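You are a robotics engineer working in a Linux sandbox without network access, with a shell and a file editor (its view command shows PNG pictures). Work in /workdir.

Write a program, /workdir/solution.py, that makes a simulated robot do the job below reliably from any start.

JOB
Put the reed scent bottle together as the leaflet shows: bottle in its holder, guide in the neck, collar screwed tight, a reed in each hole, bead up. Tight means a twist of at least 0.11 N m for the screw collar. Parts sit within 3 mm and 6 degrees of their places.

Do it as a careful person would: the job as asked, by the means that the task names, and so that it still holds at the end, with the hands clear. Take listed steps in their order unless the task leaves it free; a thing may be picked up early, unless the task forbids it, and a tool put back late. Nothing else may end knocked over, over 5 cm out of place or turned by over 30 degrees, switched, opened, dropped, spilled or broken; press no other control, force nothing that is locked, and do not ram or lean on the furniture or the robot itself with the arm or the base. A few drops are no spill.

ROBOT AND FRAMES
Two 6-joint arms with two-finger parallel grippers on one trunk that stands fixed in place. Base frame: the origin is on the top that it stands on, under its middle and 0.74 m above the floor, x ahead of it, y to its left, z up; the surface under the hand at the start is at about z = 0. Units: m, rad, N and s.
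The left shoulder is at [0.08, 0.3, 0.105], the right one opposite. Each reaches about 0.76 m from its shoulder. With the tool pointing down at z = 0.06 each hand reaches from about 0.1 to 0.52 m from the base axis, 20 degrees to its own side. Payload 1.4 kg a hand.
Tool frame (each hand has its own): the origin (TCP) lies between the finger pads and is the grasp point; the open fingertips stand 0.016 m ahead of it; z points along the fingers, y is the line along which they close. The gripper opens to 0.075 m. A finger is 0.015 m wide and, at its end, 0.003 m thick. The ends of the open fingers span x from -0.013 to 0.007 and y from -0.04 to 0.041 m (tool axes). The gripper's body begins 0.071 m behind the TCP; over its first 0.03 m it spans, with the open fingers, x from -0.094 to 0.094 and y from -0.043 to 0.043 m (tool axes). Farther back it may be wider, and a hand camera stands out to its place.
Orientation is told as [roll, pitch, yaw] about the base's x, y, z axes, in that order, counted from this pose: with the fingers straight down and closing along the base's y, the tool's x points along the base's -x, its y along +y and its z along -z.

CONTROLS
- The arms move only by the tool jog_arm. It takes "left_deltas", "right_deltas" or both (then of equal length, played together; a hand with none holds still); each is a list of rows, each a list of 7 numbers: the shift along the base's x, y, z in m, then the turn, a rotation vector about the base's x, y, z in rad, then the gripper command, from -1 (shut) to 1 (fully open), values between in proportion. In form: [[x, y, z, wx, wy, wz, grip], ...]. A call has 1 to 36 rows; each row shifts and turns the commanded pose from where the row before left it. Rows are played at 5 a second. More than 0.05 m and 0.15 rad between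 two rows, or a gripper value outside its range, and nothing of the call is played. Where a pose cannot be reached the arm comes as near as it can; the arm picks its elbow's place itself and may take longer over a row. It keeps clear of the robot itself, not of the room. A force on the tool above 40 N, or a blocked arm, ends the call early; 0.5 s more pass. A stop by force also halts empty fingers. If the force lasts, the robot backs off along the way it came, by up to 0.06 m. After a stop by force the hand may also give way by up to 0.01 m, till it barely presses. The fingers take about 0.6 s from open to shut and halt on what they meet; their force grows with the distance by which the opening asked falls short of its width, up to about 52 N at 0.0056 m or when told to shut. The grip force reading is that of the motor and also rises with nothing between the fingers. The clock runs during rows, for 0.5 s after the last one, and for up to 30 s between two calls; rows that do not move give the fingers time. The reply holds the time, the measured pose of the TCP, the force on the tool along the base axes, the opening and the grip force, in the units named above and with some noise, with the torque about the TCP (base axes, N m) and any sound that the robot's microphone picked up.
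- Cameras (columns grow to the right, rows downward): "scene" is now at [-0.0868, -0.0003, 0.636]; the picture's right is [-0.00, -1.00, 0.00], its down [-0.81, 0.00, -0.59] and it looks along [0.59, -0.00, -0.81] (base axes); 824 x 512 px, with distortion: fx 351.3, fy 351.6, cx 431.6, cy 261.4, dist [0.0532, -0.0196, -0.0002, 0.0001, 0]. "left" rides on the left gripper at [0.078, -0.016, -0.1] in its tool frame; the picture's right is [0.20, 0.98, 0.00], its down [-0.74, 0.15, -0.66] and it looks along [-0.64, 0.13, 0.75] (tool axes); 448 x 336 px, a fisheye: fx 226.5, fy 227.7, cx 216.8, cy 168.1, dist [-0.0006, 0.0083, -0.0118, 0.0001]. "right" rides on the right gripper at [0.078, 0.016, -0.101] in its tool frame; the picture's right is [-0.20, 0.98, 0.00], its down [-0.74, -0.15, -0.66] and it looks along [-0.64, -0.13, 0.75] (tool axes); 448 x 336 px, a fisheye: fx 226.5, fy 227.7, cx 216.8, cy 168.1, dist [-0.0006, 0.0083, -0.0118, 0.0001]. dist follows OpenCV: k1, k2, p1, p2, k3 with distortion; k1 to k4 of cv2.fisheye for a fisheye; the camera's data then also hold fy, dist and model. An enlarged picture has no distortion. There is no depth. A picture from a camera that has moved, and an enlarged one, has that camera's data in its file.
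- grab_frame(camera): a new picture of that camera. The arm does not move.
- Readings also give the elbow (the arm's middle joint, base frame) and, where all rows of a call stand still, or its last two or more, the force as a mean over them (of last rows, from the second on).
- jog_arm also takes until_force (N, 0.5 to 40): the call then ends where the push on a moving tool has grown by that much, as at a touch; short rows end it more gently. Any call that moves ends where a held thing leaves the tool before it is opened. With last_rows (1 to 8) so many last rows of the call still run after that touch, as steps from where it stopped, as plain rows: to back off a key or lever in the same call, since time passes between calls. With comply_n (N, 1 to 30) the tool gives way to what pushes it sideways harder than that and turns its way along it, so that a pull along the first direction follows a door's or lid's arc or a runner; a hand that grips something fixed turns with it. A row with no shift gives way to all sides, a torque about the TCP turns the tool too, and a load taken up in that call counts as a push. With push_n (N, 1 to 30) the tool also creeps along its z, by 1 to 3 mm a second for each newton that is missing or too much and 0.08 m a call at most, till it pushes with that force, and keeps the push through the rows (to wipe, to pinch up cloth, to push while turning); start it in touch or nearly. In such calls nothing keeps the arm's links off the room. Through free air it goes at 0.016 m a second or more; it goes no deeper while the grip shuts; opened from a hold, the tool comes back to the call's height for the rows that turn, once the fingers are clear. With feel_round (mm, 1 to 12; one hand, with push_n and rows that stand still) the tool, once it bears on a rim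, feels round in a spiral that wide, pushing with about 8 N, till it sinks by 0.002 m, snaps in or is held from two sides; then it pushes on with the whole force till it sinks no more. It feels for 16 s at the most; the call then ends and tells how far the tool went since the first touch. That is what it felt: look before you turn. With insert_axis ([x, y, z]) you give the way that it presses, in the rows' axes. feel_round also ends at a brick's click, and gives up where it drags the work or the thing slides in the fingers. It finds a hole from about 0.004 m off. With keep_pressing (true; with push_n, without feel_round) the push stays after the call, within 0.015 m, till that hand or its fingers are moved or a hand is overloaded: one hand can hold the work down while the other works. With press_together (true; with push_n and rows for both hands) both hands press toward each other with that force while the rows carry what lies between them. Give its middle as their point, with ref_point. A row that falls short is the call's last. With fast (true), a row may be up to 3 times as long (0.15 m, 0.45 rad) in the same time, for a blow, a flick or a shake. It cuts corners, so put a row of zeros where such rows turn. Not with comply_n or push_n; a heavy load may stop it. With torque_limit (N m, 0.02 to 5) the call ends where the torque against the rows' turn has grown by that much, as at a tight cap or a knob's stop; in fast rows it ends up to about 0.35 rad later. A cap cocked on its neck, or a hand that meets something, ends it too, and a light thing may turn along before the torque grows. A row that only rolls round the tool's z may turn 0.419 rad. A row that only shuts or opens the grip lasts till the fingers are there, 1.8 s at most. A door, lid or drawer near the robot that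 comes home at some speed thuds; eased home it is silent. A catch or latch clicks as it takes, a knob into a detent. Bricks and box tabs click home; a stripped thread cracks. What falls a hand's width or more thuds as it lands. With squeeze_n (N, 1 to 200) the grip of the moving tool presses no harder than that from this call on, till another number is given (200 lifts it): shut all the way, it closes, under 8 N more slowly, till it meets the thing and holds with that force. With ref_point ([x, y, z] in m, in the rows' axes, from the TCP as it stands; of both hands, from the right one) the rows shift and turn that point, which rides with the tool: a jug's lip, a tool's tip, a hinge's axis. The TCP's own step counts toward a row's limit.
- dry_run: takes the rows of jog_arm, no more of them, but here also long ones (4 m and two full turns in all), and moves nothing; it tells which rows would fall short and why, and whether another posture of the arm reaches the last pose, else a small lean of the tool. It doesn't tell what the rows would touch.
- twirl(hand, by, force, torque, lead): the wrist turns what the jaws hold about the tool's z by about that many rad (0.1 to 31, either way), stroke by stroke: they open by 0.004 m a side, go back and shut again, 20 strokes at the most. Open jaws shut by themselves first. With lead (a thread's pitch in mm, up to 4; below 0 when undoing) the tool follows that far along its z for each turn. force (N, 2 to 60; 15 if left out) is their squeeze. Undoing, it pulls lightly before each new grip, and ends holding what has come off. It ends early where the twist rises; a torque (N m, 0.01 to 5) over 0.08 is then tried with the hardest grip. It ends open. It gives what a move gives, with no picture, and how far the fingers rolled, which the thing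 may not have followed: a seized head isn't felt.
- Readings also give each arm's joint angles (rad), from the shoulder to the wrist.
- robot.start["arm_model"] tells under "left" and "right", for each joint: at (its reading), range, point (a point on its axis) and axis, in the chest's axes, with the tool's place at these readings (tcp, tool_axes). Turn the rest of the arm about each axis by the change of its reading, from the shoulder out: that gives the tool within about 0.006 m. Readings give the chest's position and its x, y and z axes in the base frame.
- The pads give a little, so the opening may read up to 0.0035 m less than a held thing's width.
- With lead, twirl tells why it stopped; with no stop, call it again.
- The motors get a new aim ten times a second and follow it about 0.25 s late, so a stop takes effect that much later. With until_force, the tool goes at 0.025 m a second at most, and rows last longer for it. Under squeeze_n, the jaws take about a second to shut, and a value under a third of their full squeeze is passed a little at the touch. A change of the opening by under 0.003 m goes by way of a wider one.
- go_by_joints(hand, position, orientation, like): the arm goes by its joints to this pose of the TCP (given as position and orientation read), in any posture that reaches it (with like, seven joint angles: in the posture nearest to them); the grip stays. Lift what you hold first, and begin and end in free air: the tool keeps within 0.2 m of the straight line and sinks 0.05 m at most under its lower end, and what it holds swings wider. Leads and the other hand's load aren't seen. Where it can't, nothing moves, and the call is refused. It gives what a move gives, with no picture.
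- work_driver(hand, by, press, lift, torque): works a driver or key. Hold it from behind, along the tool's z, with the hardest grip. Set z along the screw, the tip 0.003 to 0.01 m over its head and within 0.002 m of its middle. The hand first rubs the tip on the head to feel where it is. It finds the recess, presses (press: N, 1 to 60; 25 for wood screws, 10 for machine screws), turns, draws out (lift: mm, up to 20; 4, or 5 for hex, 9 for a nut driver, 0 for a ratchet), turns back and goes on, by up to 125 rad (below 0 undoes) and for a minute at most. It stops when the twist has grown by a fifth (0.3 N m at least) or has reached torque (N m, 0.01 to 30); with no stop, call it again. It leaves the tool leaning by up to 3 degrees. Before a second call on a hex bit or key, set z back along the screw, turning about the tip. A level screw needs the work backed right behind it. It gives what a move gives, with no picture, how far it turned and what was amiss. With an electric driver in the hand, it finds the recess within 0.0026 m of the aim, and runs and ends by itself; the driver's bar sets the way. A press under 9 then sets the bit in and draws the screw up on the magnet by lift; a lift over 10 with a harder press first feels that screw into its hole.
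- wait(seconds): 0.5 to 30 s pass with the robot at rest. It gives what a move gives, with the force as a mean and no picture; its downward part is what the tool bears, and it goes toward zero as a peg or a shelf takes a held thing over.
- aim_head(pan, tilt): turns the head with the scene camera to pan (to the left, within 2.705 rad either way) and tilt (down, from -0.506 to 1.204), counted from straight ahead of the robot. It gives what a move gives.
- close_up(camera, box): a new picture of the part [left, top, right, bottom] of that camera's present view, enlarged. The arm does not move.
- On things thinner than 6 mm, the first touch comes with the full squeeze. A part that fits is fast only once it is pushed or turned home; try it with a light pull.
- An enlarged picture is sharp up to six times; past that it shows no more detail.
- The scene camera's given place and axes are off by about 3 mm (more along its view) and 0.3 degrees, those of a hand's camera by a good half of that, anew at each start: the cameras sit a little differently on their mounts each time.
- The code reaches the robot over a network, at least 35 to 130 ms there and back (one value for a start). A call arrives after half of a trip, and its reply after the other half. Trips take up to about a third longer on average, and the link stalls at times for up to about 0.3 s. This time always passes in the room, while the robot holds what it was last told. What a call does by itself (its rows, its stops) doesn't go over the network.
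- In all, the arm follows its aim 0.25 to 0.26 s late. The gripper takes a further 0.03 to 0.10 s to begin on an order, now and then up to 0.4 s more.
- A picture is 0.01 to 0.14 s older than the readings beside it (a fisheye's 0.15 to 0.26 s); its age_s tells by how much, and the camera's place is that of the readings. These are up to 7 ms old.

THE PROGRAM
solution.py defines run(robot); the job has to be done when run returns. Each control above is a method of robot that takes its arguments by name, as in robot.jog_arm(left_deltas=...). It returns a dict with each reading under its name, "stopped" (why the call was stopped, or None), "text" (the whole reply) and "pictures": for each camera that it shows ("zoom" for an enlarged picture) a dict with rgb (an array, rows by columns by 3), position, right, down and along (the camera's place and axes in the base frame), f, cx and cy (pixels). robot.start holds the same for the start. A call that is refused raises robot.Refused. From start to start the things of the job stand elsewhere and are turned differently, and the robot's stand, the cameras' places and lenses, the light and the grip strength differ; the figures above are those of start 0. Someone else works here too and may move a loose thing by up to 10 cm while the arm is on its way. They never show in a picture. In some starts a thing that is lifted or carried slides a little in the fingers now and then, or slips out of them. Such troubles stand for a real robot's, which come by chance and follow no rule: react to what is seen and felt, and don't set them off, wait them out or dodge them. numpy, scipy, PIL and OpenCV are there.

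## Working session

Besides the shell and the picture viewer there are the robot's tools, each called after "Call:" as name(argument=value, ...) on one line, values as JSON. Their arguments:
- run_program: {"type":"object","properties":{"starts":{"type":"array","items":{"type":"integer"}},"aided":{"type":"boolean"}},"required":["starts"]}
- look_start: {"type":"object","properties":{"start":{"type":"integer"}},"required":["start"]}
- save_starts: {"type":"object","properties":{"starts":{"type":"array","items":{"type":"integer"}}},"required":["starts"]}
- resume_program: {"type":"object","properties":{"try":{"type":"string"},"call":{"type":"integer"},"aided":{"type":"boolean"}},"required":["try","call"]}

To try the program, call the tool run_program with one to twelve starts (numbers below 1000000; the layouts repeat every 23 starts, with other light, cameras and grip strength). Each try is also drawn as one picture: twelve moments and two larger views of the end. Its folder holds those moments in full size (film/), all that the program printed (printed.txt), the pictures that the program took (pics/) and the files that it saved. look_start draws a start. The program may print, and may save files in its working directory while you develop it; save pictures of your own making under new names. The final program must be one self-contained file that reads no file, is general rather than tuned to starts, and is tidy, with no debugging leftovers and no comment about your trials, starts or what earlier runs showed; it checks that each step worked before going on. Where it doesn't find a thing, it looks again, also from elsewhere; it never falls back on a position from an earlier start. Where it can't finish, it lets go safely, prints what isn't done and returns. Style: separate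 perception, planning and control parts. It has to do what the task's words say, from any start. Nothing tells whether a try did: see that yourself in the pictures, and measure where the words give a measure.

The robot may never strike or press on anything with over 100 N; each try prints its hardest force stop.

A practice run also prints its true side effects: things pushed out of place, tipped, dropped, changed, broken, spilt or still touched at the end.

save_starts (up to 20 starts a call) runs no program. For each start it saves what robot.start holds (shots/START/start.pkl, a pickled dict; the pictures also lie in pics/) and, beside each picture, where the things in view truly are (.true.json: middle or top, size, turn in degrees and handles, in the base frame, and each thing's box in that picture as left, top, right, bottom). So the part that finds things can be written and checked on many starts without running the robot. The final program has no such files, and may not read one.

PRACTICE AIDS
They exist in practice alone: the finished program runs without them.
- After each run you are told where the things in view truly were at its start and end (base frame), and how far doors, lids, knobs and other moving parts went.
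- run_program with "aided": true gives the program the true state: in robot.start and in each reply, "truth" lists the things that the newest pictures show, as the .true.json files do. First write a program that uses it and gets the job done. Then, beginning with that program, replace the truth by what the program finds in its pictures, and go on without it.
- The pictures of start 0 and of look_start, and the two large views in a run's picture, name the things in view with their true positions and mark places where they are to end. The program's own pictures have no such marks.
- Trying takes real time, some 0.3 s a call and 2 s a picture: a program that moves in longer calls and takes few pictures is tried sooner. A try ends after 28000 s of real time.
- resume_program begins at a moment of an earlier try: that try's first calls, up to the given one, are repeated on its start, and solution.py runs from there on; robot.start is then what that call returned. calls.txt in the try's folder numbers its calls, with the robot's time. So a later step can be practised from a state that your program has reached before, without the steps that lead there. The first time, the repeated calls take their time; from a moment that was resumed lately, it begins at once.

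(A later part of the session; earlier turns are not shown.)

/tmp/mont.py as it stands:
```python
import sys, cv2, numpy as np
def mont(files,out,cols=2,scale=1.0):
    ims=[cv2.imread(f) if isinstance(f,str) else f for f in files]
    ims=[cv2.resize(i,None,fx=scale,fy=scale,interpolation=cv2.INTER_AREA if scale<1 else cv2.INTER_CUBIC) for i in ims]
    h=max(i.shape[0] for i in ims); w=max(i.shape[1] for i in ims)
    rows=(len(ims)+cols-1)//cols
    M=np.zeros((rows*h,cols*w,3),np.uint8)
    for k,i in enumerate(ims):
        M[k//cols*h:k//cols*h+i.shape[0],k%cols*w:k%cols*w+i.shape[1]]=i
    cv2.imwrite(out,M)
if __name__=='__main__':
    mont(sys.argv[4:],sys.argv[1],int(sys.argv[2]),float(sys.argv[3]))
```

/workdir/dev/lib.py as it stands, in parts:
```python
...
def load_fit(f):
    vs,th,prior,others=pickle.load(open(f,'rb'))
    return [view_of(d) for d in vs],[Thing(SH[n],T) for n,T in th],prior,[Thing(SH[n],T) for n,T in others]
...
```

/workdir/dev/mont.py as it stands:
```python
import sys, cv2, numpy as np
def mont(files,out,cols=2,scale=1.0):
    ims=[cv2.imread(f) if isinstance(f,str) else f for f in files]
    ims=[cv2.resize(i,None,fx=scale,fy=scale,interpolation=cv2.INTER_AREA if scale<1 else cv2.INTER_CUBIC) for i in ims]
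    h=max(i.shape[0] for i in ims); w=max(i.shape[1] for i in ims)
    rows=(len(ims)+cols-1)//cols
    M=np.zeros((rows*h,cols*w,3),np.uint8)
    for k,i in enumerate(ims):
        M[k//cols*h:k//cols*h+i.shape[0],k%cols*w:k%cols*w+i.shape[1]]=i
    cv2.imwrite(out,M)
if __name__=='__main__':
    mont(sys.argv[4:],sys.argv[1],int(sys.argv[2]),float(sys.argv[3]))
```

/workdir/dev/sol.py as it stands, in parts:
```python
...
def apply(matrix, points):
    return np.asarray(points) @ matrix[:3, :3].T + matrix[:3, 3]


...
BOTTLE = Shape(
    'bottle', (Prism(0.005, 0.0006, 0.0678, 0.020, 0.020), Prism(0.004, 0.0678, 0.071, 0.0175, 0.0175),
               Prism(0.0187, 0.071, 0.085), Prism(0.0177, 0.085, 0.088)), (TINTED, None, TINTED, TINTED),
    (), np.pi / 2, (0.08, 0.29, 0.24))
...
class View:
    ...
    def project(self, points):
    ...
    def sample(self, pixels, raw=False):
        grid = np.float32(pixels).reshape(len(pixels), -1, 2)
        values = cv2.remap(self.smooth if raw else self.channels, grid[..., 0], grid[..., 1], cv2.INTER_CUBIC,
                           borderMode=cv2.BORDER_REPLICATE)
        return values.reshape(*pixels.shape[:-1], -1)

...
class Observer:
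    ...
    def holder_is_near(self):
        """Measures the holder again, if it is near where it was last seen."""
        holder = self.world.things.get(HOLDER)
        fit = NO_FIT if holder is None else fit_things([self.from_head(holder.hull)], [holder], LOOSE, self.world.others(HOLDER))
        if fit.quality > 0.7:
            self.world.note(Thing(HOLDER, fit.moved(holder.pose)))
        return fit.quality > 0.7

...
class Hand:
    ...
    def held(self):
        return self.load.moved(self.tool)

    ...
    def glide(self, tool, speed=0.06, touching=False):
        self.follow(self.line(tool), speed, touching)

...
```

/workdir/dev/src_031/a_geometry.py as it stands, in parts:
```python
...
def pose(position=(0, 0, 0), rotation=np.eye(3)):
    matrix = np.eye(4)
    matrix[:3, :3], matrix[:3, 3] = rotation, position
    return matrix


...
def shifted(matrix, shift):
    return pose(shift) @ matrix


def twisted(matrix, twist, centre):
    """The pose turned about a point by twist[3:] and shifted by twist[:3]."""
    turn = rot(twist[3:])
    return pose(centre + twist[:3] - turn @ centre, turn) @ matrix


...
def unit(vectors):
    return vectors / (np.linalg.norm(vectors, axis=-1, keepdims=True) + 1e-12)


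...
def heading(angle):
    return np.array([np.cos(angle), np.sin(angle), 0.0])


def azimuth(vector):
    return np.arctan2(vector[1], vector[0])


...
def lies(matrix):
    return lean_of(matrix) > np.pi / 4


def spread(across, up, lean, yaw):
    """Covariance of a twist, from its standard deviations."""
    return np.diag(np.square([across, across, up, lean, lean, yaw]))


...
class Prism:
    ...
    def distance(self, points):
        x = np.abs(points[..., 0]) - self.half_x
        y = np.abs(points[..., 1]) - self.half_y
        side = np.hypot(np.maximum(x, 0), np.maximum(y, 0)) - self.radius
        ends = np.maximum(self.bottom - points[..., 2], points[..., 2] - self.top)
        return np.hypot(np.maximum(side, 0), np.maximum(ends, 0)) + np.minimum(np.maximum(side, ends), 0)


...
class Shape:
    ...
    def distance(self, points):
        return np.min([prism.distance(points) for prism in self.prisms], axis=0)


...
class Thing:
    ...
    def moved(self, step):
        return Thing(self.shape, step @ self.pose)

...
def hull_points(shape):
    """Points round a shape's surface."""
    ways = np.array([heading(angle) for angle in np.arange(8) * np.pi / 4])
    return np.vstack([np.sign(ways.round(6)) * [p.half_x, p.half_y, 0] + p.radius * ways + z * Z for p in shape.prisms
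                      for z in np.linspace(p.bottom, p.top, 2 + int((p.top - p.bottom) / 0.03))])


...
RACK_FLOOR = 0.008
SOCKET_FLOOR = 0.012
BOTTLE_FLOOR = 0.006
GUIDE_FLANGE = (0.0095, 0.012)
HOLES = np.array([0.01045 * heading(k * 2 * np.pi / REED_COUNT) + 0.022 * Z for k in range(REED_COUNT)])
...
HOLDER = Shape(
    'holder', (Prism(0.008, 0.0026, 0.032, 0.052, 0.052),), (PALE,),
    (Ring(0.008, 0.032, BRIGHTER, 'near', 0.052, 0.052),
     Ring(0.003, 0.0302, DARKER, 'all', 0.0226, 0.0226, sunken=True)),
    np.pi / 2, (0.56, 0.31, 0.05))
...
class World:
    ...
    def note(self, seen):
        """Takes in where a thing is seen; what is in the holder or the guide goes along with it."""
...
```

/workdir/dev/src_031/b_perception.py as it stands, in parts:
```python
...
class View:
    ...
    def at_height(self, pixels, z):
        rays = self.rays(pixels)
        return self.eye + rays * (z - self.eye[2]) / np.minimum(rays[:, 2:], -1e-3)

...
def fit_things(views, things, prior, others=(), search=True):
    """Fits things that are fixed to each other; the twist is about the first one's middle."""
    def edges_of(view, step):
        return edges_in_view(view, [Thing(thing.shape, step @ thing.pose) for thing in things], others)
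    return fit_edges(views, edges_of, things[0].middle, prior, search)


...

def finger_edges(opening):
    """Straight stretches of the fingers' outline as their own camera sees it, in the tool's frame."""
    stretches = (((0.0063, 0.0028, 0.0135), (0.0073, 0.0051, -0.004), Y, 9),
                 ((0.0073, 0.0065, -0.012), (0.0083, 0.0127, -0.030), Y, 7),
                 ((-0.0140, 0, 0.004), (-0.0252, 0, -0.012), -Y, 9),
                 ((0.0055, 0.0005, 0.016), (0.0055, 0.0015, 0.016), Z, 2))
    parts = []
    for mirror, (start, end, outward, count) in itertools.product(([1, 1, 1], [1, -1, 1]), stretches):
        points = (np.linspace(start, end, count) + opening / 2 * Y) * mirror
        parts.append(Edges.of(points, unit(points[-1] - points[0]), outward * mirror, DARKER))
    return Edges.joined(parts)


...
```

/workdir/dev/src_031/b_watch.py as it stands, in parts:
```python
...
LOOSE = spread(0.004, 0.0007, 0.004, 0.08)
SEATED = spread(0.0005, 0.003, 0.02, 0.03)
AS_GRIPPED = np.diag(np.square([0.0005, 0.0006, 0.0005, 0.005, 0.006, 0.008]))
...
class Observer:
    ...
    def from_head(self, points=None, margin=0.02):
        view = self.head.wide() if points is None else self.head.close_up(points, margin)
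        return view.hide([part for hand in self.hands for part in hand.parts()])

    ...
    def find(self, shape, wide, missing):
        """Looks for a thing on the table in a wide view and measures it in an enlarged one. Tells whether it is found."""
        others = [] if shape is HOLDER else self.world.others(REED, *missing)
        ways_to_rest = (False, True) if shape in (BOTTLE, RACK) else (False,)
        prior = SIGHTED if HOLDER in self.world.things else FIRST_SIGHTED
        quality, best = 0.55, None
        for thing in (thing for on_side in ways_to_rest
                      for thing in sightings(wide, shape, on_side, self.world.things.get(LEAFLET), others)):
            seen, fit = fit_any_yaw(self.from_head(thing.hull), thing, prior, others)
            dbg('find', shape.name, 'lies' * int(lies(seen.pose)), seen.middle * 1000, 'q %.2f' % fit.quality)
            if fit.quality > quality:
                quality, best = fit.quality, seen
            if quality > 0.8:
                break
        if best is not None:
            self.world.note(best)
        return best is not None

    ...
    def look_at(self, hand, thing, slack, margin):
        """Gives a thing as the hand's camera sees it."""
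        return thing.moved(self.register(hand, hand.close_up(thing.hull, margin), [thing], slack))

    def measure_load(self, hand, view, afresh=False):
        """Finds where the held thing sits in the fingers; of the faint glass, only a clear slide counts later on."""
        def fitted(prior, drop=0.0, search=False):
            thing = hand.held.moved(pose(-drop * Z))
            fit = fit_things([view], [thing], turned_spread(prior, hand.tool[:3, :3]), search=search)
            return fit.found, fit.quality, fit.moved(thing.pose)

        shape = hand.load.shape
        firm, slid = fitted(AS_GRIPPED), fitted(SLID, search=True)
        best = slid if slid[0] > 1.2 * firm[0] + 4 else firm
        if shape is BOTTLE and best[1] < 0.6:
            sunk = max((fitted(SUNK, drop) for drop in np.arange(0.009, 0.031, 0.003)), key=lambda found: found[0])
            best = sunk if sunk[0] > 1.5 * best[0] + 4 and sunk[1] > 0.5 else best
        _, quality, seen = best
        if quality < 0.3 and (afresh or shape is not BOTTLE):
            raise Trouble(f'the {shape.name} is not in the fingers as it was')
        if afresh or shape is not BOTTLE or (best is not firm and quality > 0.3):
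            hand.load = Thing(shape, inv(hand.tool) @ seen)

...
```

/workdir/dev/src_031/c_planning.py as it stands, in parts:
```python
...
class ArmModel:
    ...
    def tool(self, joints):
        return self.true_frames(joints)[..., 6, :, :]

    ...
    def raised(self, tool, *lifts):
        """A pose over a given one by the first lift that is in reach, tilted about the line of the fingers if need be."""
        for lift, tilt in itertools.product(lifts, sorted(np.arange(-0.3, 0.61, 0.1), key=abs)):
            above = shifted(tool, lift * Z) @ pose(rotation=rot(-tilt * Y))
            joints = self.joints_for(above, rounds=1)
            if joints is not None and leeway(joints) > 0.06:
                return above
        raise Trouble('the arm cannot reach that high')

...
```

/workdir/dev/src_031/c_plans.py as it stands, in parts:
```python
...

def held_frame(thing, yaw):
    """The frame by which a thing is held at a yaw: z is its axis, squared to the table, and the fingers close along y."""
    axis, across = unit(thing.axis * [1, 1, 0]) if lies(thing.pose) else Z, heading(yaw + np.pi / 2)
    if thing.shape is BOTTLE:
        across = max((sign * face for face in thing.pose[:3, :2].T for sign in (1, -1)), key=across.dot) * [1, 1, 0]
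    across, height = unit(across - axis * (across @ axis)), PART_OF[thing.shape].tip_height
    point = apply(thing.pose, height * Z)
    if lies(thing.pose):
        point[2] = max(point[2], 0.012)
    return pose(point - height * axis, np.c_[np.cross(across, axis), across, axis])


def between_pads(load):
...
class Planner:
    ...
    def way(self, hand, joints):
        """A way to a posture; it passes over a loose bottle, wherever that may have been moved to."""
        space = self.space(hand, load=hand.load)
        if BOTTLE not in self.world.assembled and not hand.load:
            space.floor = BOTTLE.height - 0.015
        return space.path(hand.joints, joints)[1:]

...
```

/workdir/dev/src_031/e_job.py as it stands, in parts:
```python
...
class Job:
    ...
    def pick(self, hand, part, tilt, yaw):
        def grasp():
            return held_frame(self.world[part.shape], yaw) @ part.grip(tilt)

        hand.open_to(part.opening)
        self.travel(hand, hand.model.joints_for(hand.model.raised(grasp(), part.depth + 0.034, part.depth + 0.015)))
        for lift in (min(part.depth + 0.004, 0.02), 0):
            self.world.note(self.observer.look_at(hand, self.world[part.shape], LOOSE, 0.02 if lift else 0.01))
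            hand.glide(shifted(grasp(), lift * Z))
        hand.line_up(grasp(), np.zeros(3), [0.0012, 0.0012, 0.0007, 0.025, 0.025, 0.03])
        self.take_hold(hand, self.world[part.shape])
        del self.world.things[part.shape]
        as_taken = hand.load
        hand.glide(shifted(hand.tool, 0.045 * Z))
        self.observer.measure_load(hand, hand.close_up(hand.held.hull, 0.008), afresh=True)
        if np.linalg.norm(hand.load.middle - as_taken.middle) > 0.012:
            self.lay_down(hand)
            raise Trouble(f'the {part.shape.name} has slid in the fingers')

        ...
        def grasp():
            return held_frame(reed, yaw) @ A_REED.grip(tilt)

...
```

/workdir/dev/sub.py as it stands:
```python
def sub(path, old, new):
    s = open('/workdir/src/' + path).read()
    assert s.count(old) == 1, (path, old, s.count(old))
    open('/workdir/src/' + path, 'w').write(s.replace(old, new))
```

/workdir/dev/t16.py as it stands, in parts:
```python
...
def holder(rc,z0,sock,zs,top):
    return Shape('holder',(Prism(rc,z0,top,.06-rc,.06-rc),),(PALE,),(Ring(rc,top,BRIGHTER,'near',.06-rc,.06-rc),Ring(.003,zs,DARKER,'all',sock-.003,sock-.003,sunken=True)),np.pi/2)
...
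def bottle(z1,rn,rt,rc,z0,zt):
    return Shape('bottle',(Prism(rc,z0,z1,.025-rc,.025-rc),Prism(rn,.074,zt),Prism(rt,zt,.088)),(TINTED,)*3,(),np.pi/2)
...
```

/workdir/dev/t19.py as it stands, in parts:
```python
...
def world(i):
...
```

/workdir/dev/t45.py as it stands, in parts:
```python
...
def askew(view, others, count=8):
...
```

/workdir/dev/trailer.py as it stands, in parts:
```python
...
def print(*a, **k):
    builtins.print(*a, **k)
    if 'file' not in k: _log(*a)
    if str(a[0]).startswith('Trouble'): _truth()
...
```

View /tmp/m.png

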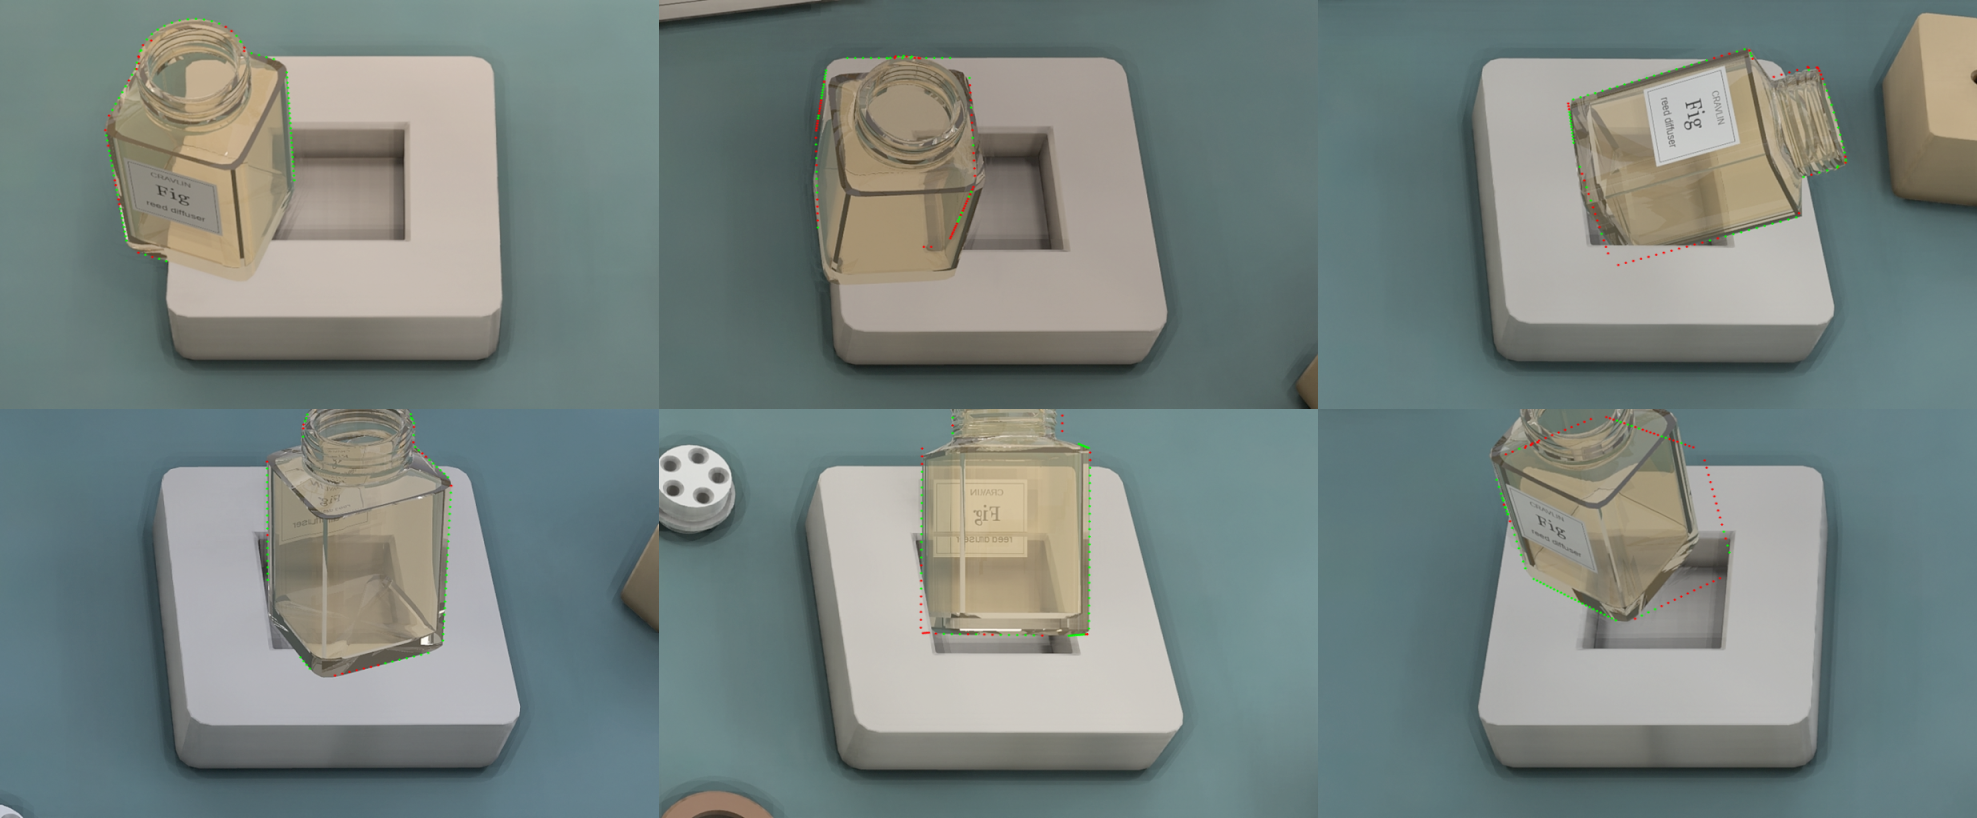

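```bash
cd /workdir/dev; cat > t46.py <<'EOF'
from t45 import *
k=0
for s in (0,3,5,7,10,16):
    d=f'/workdir/runs/030_start{s}'
    f=sorted(glob.glob(d+'/dbg/*holder_is_near.pkl'))[1 if s==10 else 0]
    (v,),th,prior,others=load_fit(f)
    others=[o for o in others if o.shape is not BOTTLE]+th
    things,res,tinted=askew(v,others,12)
    c=v.channels
    im=cv2.cvtColor(np.uint8(np.clip(c[...,2]*600+30,0,255)),cv2.COLOR_GRAY2BGR); im[...,2]=tinted*200
    cv2.imwrite(f'/tmp/i{k:02d}.png',im); k+=1
    top=v.project(apply(th[0].pose,[[.04,.04,.032],[-.04,-.04,.032],[.04,-.04,.032],[-.04,.04,.032]])); print(s,v.sample(top)[:,:3].round(2).tolist(), v.table)
EOF
python3 t46.py; python3 mont.py /tmp/m.png 3 0.5 /tmp/i0*.png
```

```text
0 [[0.6100000143051147, 0.3199999928474426, 0.05999999865889549], [0.41999998688697815, 0.3700000047683716, 0.20999999344348907], [0.4300000071525574, 0.3700000047683716, 0.20000000298023224], [0.6200000047683716, 0.33000001311302185, 0.07000000029802322]] [ 4.53 -0.24  0.02]
3 [[0.47999998927116394, 0.36000001430511475, 0.1899999976158142], [0.5600000023841858, 0.3100000023841858, 0.05000000074505806], [0.4000000059604645, 0.3700000047683716, 0.2199999988079071], [0.6100000143051147, 0.3199999928474426, 0.05000000074505806]] [ 4.34 -0.24  0.02]
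5 [[0.5299999713897705, 0.33000001311302185, 0.05999999865889549], [0.6200000047683716, 0.3199999928474426, 0.05999999865889549], [0.3100000023841858, 0.4399999976158142, 0.3499999940395355], [0.5299999713897705, 0.3199999928474426, 0.05999999865889549]] [ 4.53 -0.31 -0.02]
7 [[0.6200000047683716, 0.3100000023841858, 0.07000000029802322], [0.5400000214576721, 0.3199999928474426, 0.07000000029802322], [0.5799999833106995, 0.3199999928474426, 0.07000000029802322], [0.3400000035762787, 0.4099999964237213, 0.3100000023841858]] [ 4.51 -0.32 -0.1 ]
10 [[0.6100000143051147, 0.3199999928474426, 0.05000000074505806], [0.5600000023841858, 0.3199999928474426, 0.05999999865889549], [0.5699999928474426, 0.3199999928474426, 0.05999999865889549], [0.10000000149011612, 0.3199999928474426, 0.28999999165534973]] [ 4.64 -0.29 -0.01]
16 [[0.5899999737739563, 0.3199999928474426, 0.05999999865889549], [0.20999999344348907, 0.41999998688697815, 0.33000001311302185], [0.5299999713897705, 0.3199999928474426, 0.05999999865889549], [0.5199999809265137, 0.3199999928474426, 0.05999999865889549]] [ 4.52 -0.32 -0.05]
```

View /tmp/m.png

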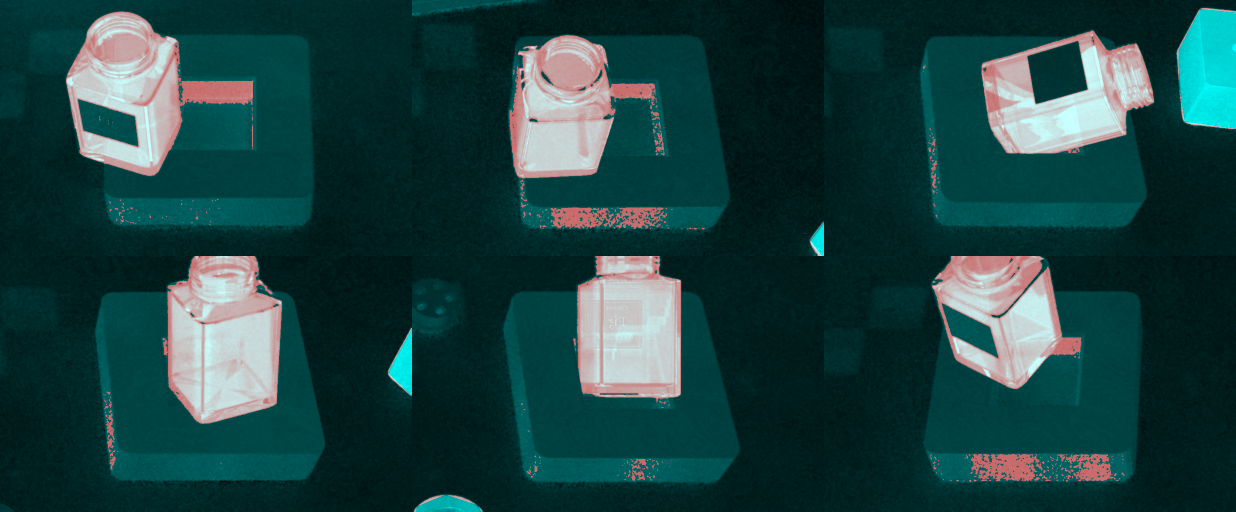

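```bash
cd /workdir/dev; cat > e1.py <<'EOF'
from sub import sub
sub('b_perception.py','''def finger_edges(opening):''','''def resting(thing, eye, holder):
    """A thing slid away from an eye as far as the holder and the table let it."""
    grid = np.array([[x, y, 0] for x, y in itertools.product(np.arange(-0.1, 0.1, 0.002), repeat=2)])
    heights = np.where(np.abs(grid).max(1) < SOCKET_REACH, SOCKET_FLOOR, HOLDER.height) * (HOLDER.distance(grid + 0.02 * Z) < 0)
    ground = apply(holder.pose, grid + heights[:, None] * Z)
    slid = [thing.moved(pose(step * unit(thing.middle - eye))) for step in np.arange(0.036, -0.05, -0.002)]
    return next((thing for thing in slid if thing.distance(ground).min() > -0.001), thing)


def askew_sightings(view, others):
    """Poses of any lean at which the bottle would fill the greatest patch of its colour."""
    tinted = np.uint8((view.channels[..., 2] > 0.17) & (view.hidden == 0))
    for other in others:
        cv2.fillConvexPoly(tinted, cv2.convexHull(np.int32(view.project(other.hull))), 0)
    patches, _ = cv2.findContours(cv2.morphologyEx(tinted, cv2.MORPH_OPEN, np.ones((3, 3))),
                                  cv2.RETR_EXTERNAL, cv2.CHAIN_APPROX_NONE)
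    if not patches:
        return []
    outline = max(patches, key=cv2.contourArea)[:, 0]
    ways = np.array([heading(angle)[:2] for angle in np.arange(24) * np.pi / 12]).T
    turns, half = Rotation.random(4000, random_state=0).as_matrix(), BOTTLE.height / 2 * Z
    turns = turns[turns[:, 2, 2] > -0.4]
    hulls = view.at_height(outline.mean(0), 0.06) + (hull_points(BOTTLE) - half) @ turns.transpose(0, 2, 1)
    misses = (outline @ ways).max(0) - (view.project(hulls) @ ways).max(1)
    shifts = misses @ np.linalg.pinv(ways)
    return [Thing(BOTTLE, pose(view.at_height(outline.mean(0) + shifts[k], 0.06)[0], turns[k]) @ pose(-half))
            for k in np.argsort((misses - shifts @ ways).std(1))[:10]]


def fit_askew(view, holder, others):
    """The bottle as it has come to rest on the holder at any lean, or None."""
    found, best = 0, None
    for thing in askew_sightings(view, others):
        for _ in range(2):
            thing = resting(thing, view.eye, holder)
            fit = fit_things([view], [thing], spread(0.002, 0.002, 0.1, 0.1), [holder, *others])
            thing = Thing(BOTTLE, fit.moved(thing.pose))
        dbg('askew', thing.middle * 1000, thing.axis * 100, 'q %.2f n %d' % (fit.quality, fit.found))
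        if fit.quality > 0.5 and fit.found > found:
            found, best = fit.found, thing
    return best


def finger_edges(opening):''')
sub('a_geometry.py','''SOCKET_FLOOR = 0.012
''','''SOCKET_FLOOR = 0.012
SOCKET_REACH = 0.0256       # from its middle to its walls
''')
EOF
python3 e1.py; cat > t45.py <<'EOF'
from lib import *
sol.dbg=print
k=0
for s in (0,3,5,7,10,16):
    d=f'/workdir/runs/030_start{s}'
    f=sorted(glob.glob(d+'/dbg/*holder_is_near.pkl'))[1 if s==10 else 0]
    (v,),th,prior,others=load_fit(f)
    others=[o for o in others if o.shape is not BOTTLE]
    print(s,[l for l in open(d+'/log.txt') if 'truth' in l][1 if s==10 else 0].split(';')[0][-55:], th[0].middle*1000)
    t=time.time(); b=fit_askew(v,th[0],others); print('  %.1f s'%(time.time()-t), b and b.middle*1000)
EOF
python3 t45.py
```

```text
0 [39 71s]    truth bottle [0.335, 0.065, 0.076] -110.0 0 [353.22  16.4   16.  ]
askew [340.14  62.47  72.98] [  0.77   0.32 100.  ] q 0.49 n 56
askew [339.67  62.39  73.58] [  0.55   0.25 100.  ] q 0.50 n 58
askew [340.12  62.46  73.01] [  0.76   0.3  100.  ] q 0.50 n 58
askew [339.    62.29  74.48] [  0.2    0.21 100.  ] q 0.49 n 56
askew [339.37  62.35  73.98] [  0.41   0.27 100.  ] q 0.53 n 60
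askew [339.61  62.39  73.66] [  0.5    0.28 100.  ] q 0.50 n 58
askew [339.96  62.45  73.21] [  0.68   0.35 100.  ] q 0.51 n 58
askew [339.98  62.44  73.18] [  0.69   0.3  100.  ] q 0.50 n 57
askew [340.37  62.52  72.68] [  0.87   0.42 100.  ] q 0.50 n 57
askew [347.5   63.97  68.53] [ 96.89   8.15 -23.36] q 0.31 n 35
  7.6 s [339.37  62.35  73.98]
3 [41 74s]    truth bottle [0.238, -0.101, 0.079] 4.0 14 [ 253.42 -133.34   16.  ]
askew [238.69 -91.79  73.7 ] [  0.36  -0.23 100.  ] q 0.72 n 79
askew [234.15 -89.93  77.28] [-7.91  3.15 99.64] q 0.53 n 58
askew [239.02 -91.89  73.14] [  0.52  -0.31 100.  ] q 0.71 n 78
askew [234.06 -89.9   77.45] [-7.9   3.18 99.64] q 0.53 n 58
askew [235.61 -89.99  78.5 ] [-0.9  12.77 99.18] q 0.20 n 22
askew [243.59 -90.09  78.02] [-20.21   4.71  97.82] q 0.20 n 23
askew [238.8  -91.82  73.51] [  0.42  -0.25 100.  ] q 0.72 n 79
askew [238.86 -91.84  73.42] [  0.45  -0.26 100.  ] q 0.72 n 78
askew [238.83 -91.84  73.45] [  0.43  -0.27 100.  ] q 0.72 n 79
askew [250.57 -94.2   68.05] [ 97.99 -14.25 -13.96] q 0.34 n 39
  6.5 s [238.69 -91.79  73.7 ]
5 0 70s]    truth bottle [0.301, -0.197, 0.055] -180.0 61 [ 299.2  -182.32   16.  ]
askew [ 298.43 -198.69   56.62] [  0.85 -87.69  48.07] q 0.55 n 56
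askew [ 298.23 -198.59   56.88] [  0.86 -87.73  47.99] q 0.53 n 54
askew [ 285.9  -192.1    74.31] [  9.2  -93.08  35.39] q 0.36 n 41
askew [ 292.73 -194.78   65.79] [  8.21 -92.16  37.94] q 0.47 n 54
askew [ 298.7  -198.8    56.22] [  0.66 -87.47  48.45] q 0.55 n 54
askew [ 295.35 -196.71   61.96] [ 19.08 -95.89  21.  ] q 0.45 n 47
askew [ 299.3  -194.32   62.64] [ 15.76 -94.81  27.6 ] q 0.30 n 34
askew [ 292.49 -194.73   66.35] [  1.81 -88.71  46.13] q 0.40 n 46
askew [ 295.05 -189.85   71.35] [-40.02 -37.25  83.73] q 0.29 n 32
askew [ 295.79 -196.3    61.4 ] [ -1.02 -87.09  49.14] q 0.43 n 50
  6.7 s [ 298.43 -198.69   56.62]
7 46 95s]    truth bottle [0.346, -0.179, 0.073] 106.0 22 [ 360.28 -184.24   16.  ]
askew [ 356.32 -182.6    73.88] [33.19 13.69 93.33] q 0.73 n 68
askew [ 357.47 -183.09   72.48] [34.22 13.37 93.01] q 0.72 n 67
askew [ 357.29 -183.02   72.7 ] [34.02 13.4  93.07] q 0.72 n 67
askew [ 357.25 -183.     72.75] [33.93 13.45 93.1 ] q 0.73 n 69
askew [ 357.9  -183.27   71.95] [34.5  13.26 92.92] q 0.71 n 65
askew [ 356.47 -182.68   73.62] [33.1  13.68 93.37] q 0.73 n 68
askew [ 364.69 -187.08   63.83] [ 98.02 -19.72   1.98] q 0.47 n 51
askew [ 356.6  -182.74   73.45] [33.15 13.63 93.36] q 0.72 n 67
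askew [ 363.65 -186.67   65.11] [ 97.97 -20.04   0.94] q 0.47 n 50
askew [ 357.32 -183.02   72.68] [34.21 13.39 93.01] q 0.73 n 68
  6.9 s [ 357.25 -183.     72.75]
10 [93 196s]    truth bottle [0.319, -0.23, 0.056] 90.0 57 [ 293.46 -231.98   16.  ]
askew [ 310.09 -231.12   58.39] [86.07 -1.96 50.88] q 0.75 n 47
askew [ 310.78 -231.67   57.  ] [88.1  -3.76 47.15] q 0.76 n 48
askew [ 311.5  -231.69   57.39] [83.21 -0.22 55.46] q 0.80 n 63
askew [ 308.28 -232.63   66.14] [82.19 10.26 56.04] q 0.23 n 20
askew [ 306.94 -230.28   63.75] [84.57 -1.07 53.36] q 0.62 n 58
askew [ 306.15 -229.8    65.01] [84.58 -1.05 53.34] q 0.61 n 57
askew [ 307.66 -233.85   63.24] [87.57 -2.16 48.23] q 0.29 n 20
askew [ 307.28 -230.49   63.18] [84.57 -1.07 53.35] q 0.62 n 58
askew [ 308.95 -230.49   64.35] [84.77 -1.18 53.04] q 0.49 n 44
askew [ 306.46 -229.99   64.5 ] [84.6  -1.06 53.31] q 0.62 n 58
  6.1 s [ 311.5  -231.69   57.39]
16 [39 70s]    truth bottle [0.366, 0.138, 0.076] -120.0 0 [348.55 120.96  16.  ]
askew [366.71 139.33  74.15] [  0.19   0.08 100.  ] q 0.80 n 66
askew [364.06 138.23  77.21] [-4.39 -1.21 99.9 ] q 0.60 n 51
askew [356.59 135.67  58.84] [-83.68 -32.16 -44.31] q 0.29 n 23
askew [366.57 139.28  74.35] [  0.17   0.02 100.  ] q 0.81 n 67
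askew [359.37 137.8   81.38] [-31.38   4.42  94.85] q 0.15 n 14
askew [358.09 136.15  80.07] [-32.18   3.83  94.6 ] q 0.13 n 11
askew [354.73 129.82  85.64] [-62.5  -10.31  77.37] q 0.25 n 20
askew [352.04 134.76  63.08] [-86.17 -33.12 -38.45] q 0.31 n 29
askew [354.88 135.19  79.27] [-13.13  -3.22  99.08] q 0.46 n 44
askew [360.26 136.8   79.45] [-7.23 -2.75 99.7 ] q 0.45 n 34
  8.4 s [366.57 139.28  74.35]
```

```bash
cd /workdir/dev; cat > e2.py <<'EOF'
from sub import sub
sub('b_perception.py','if fit.quality > 0.5 and fit.found > found:','if fit.quality > 0.45 and fit.found > found:')
sub('b_watch.py','''SEATED = spread''','''ASKEW = spread(0.004, 0.003, 0.04, 0.08)
SEATED = spread''')
sub('b_watch.py','''                break
        if best is not None:
''','''                break
        if best is None and shape is BOTTLE:
            holder = self.world[HOLDER]
            best = fit_askew(self.from_head(holder.hull, 0.06), holder, self.world.others(HOLDER, *missing))
        if best is not None:
''')
sub('b_watch.py','''    def measure_load(self''','''    def look_at_part(self, hand, shape, margin):
        """Measures a part that is about to be taken; one that rests on the holder may lean any way."""
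        thing = self.world[shape]
        is_askew = self.world[HOLDER].distance(thing.hull).min() < 0.008
        self.world.note(self.look_at(hand, thing, ASKEW if is_askew else LOOSE, margin))

    def measure_load(self''')
sub('c_plans.py','''    """The frame by which a thing is held at a yaw: z is its axis, squared to the table, and the fingers close along y."""
    axis, across = unit(thing.axis * [1, 1, 0]) if lies(thing.pose) else Z, heading(yaw + np.pi / 2)
    if thing.shape is BOTTLE:
        across = max((sign * face for face in thing.pose[:3, :2].T for sign in (1, -1)), key=across.dot) * [1, 1, 0]
''','''    """The frame by which a thing is held at a yaw: z is its axis, and the fingers close along y.

    It is squared to the faces of the bottle, and to the table for a round thing.
    """
    axis, across = unit(thing.axis * [1, 1, 0]) if lies(thing.pose) else Z, heading(yaw + np.pi / 2)
    if thing.shape is BOTTLE:
        axis, across = thing.axis, max(upright_faces(thing), key=across.dot)
''')
sub('c_plans.py','''def held_frame(thing, yaw):''','''def upright_faces(bottle):
    """The normals of the faces by which the bottle can be held."""
    return [sign * face for face in bottle.pose[:3, :2].T for sign in (1, -1) if abs(face[2]) < 0.75]


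def held_frame(thing, yaw):''')
sub('c_plans.py','''    if lies(thing.pose):
        yaws = azimuth(thing.axis) + np.array([0, np.pi])
    elif thing.shape is BOTTLE:
        yaws = thing.yaw + np.arange(4) * np.pi / 2
''','''    if thing.shape is BOTTLE:
        yaws = [azimuth(face) - np.pi / 2 for face in upright_faces(thing)]
    elif lies(thing.pose):
        yaws = azimuth(thing.axis) + np.array([0, np.pi])
''')
sub('a_geometry.py','''def twisted(matrix''','''def lifted(tool, lift):
    """The tool's pose raised in the plane between its fingers."""
    return shifted(tool, lift * unit(Z - tool[2, 1] * tool[:3, 1]))


def twisted(matrix''')
sub('c_planning.py','above = shifted(tool, lift * Z) @','above = lifted(tool, lift) @')
sub('e_job.py','''            self.world.note(self.observer.look_at(hand, self.world[part.shape], LOOSE, 0.02 if lift else 0.01))
            hand.glide(shifted(grasp(), lift * Z))''','''            self.observer.look_at_part(hand, part.shape, 0.02 if lift else 0.01)
            hand.glide(lifted(grasp(), lift))''')
EOF
python3 e2.py; cd /workdir; python3 dev/build.py dev/m_drop.py
```

```text
2736 lines
```

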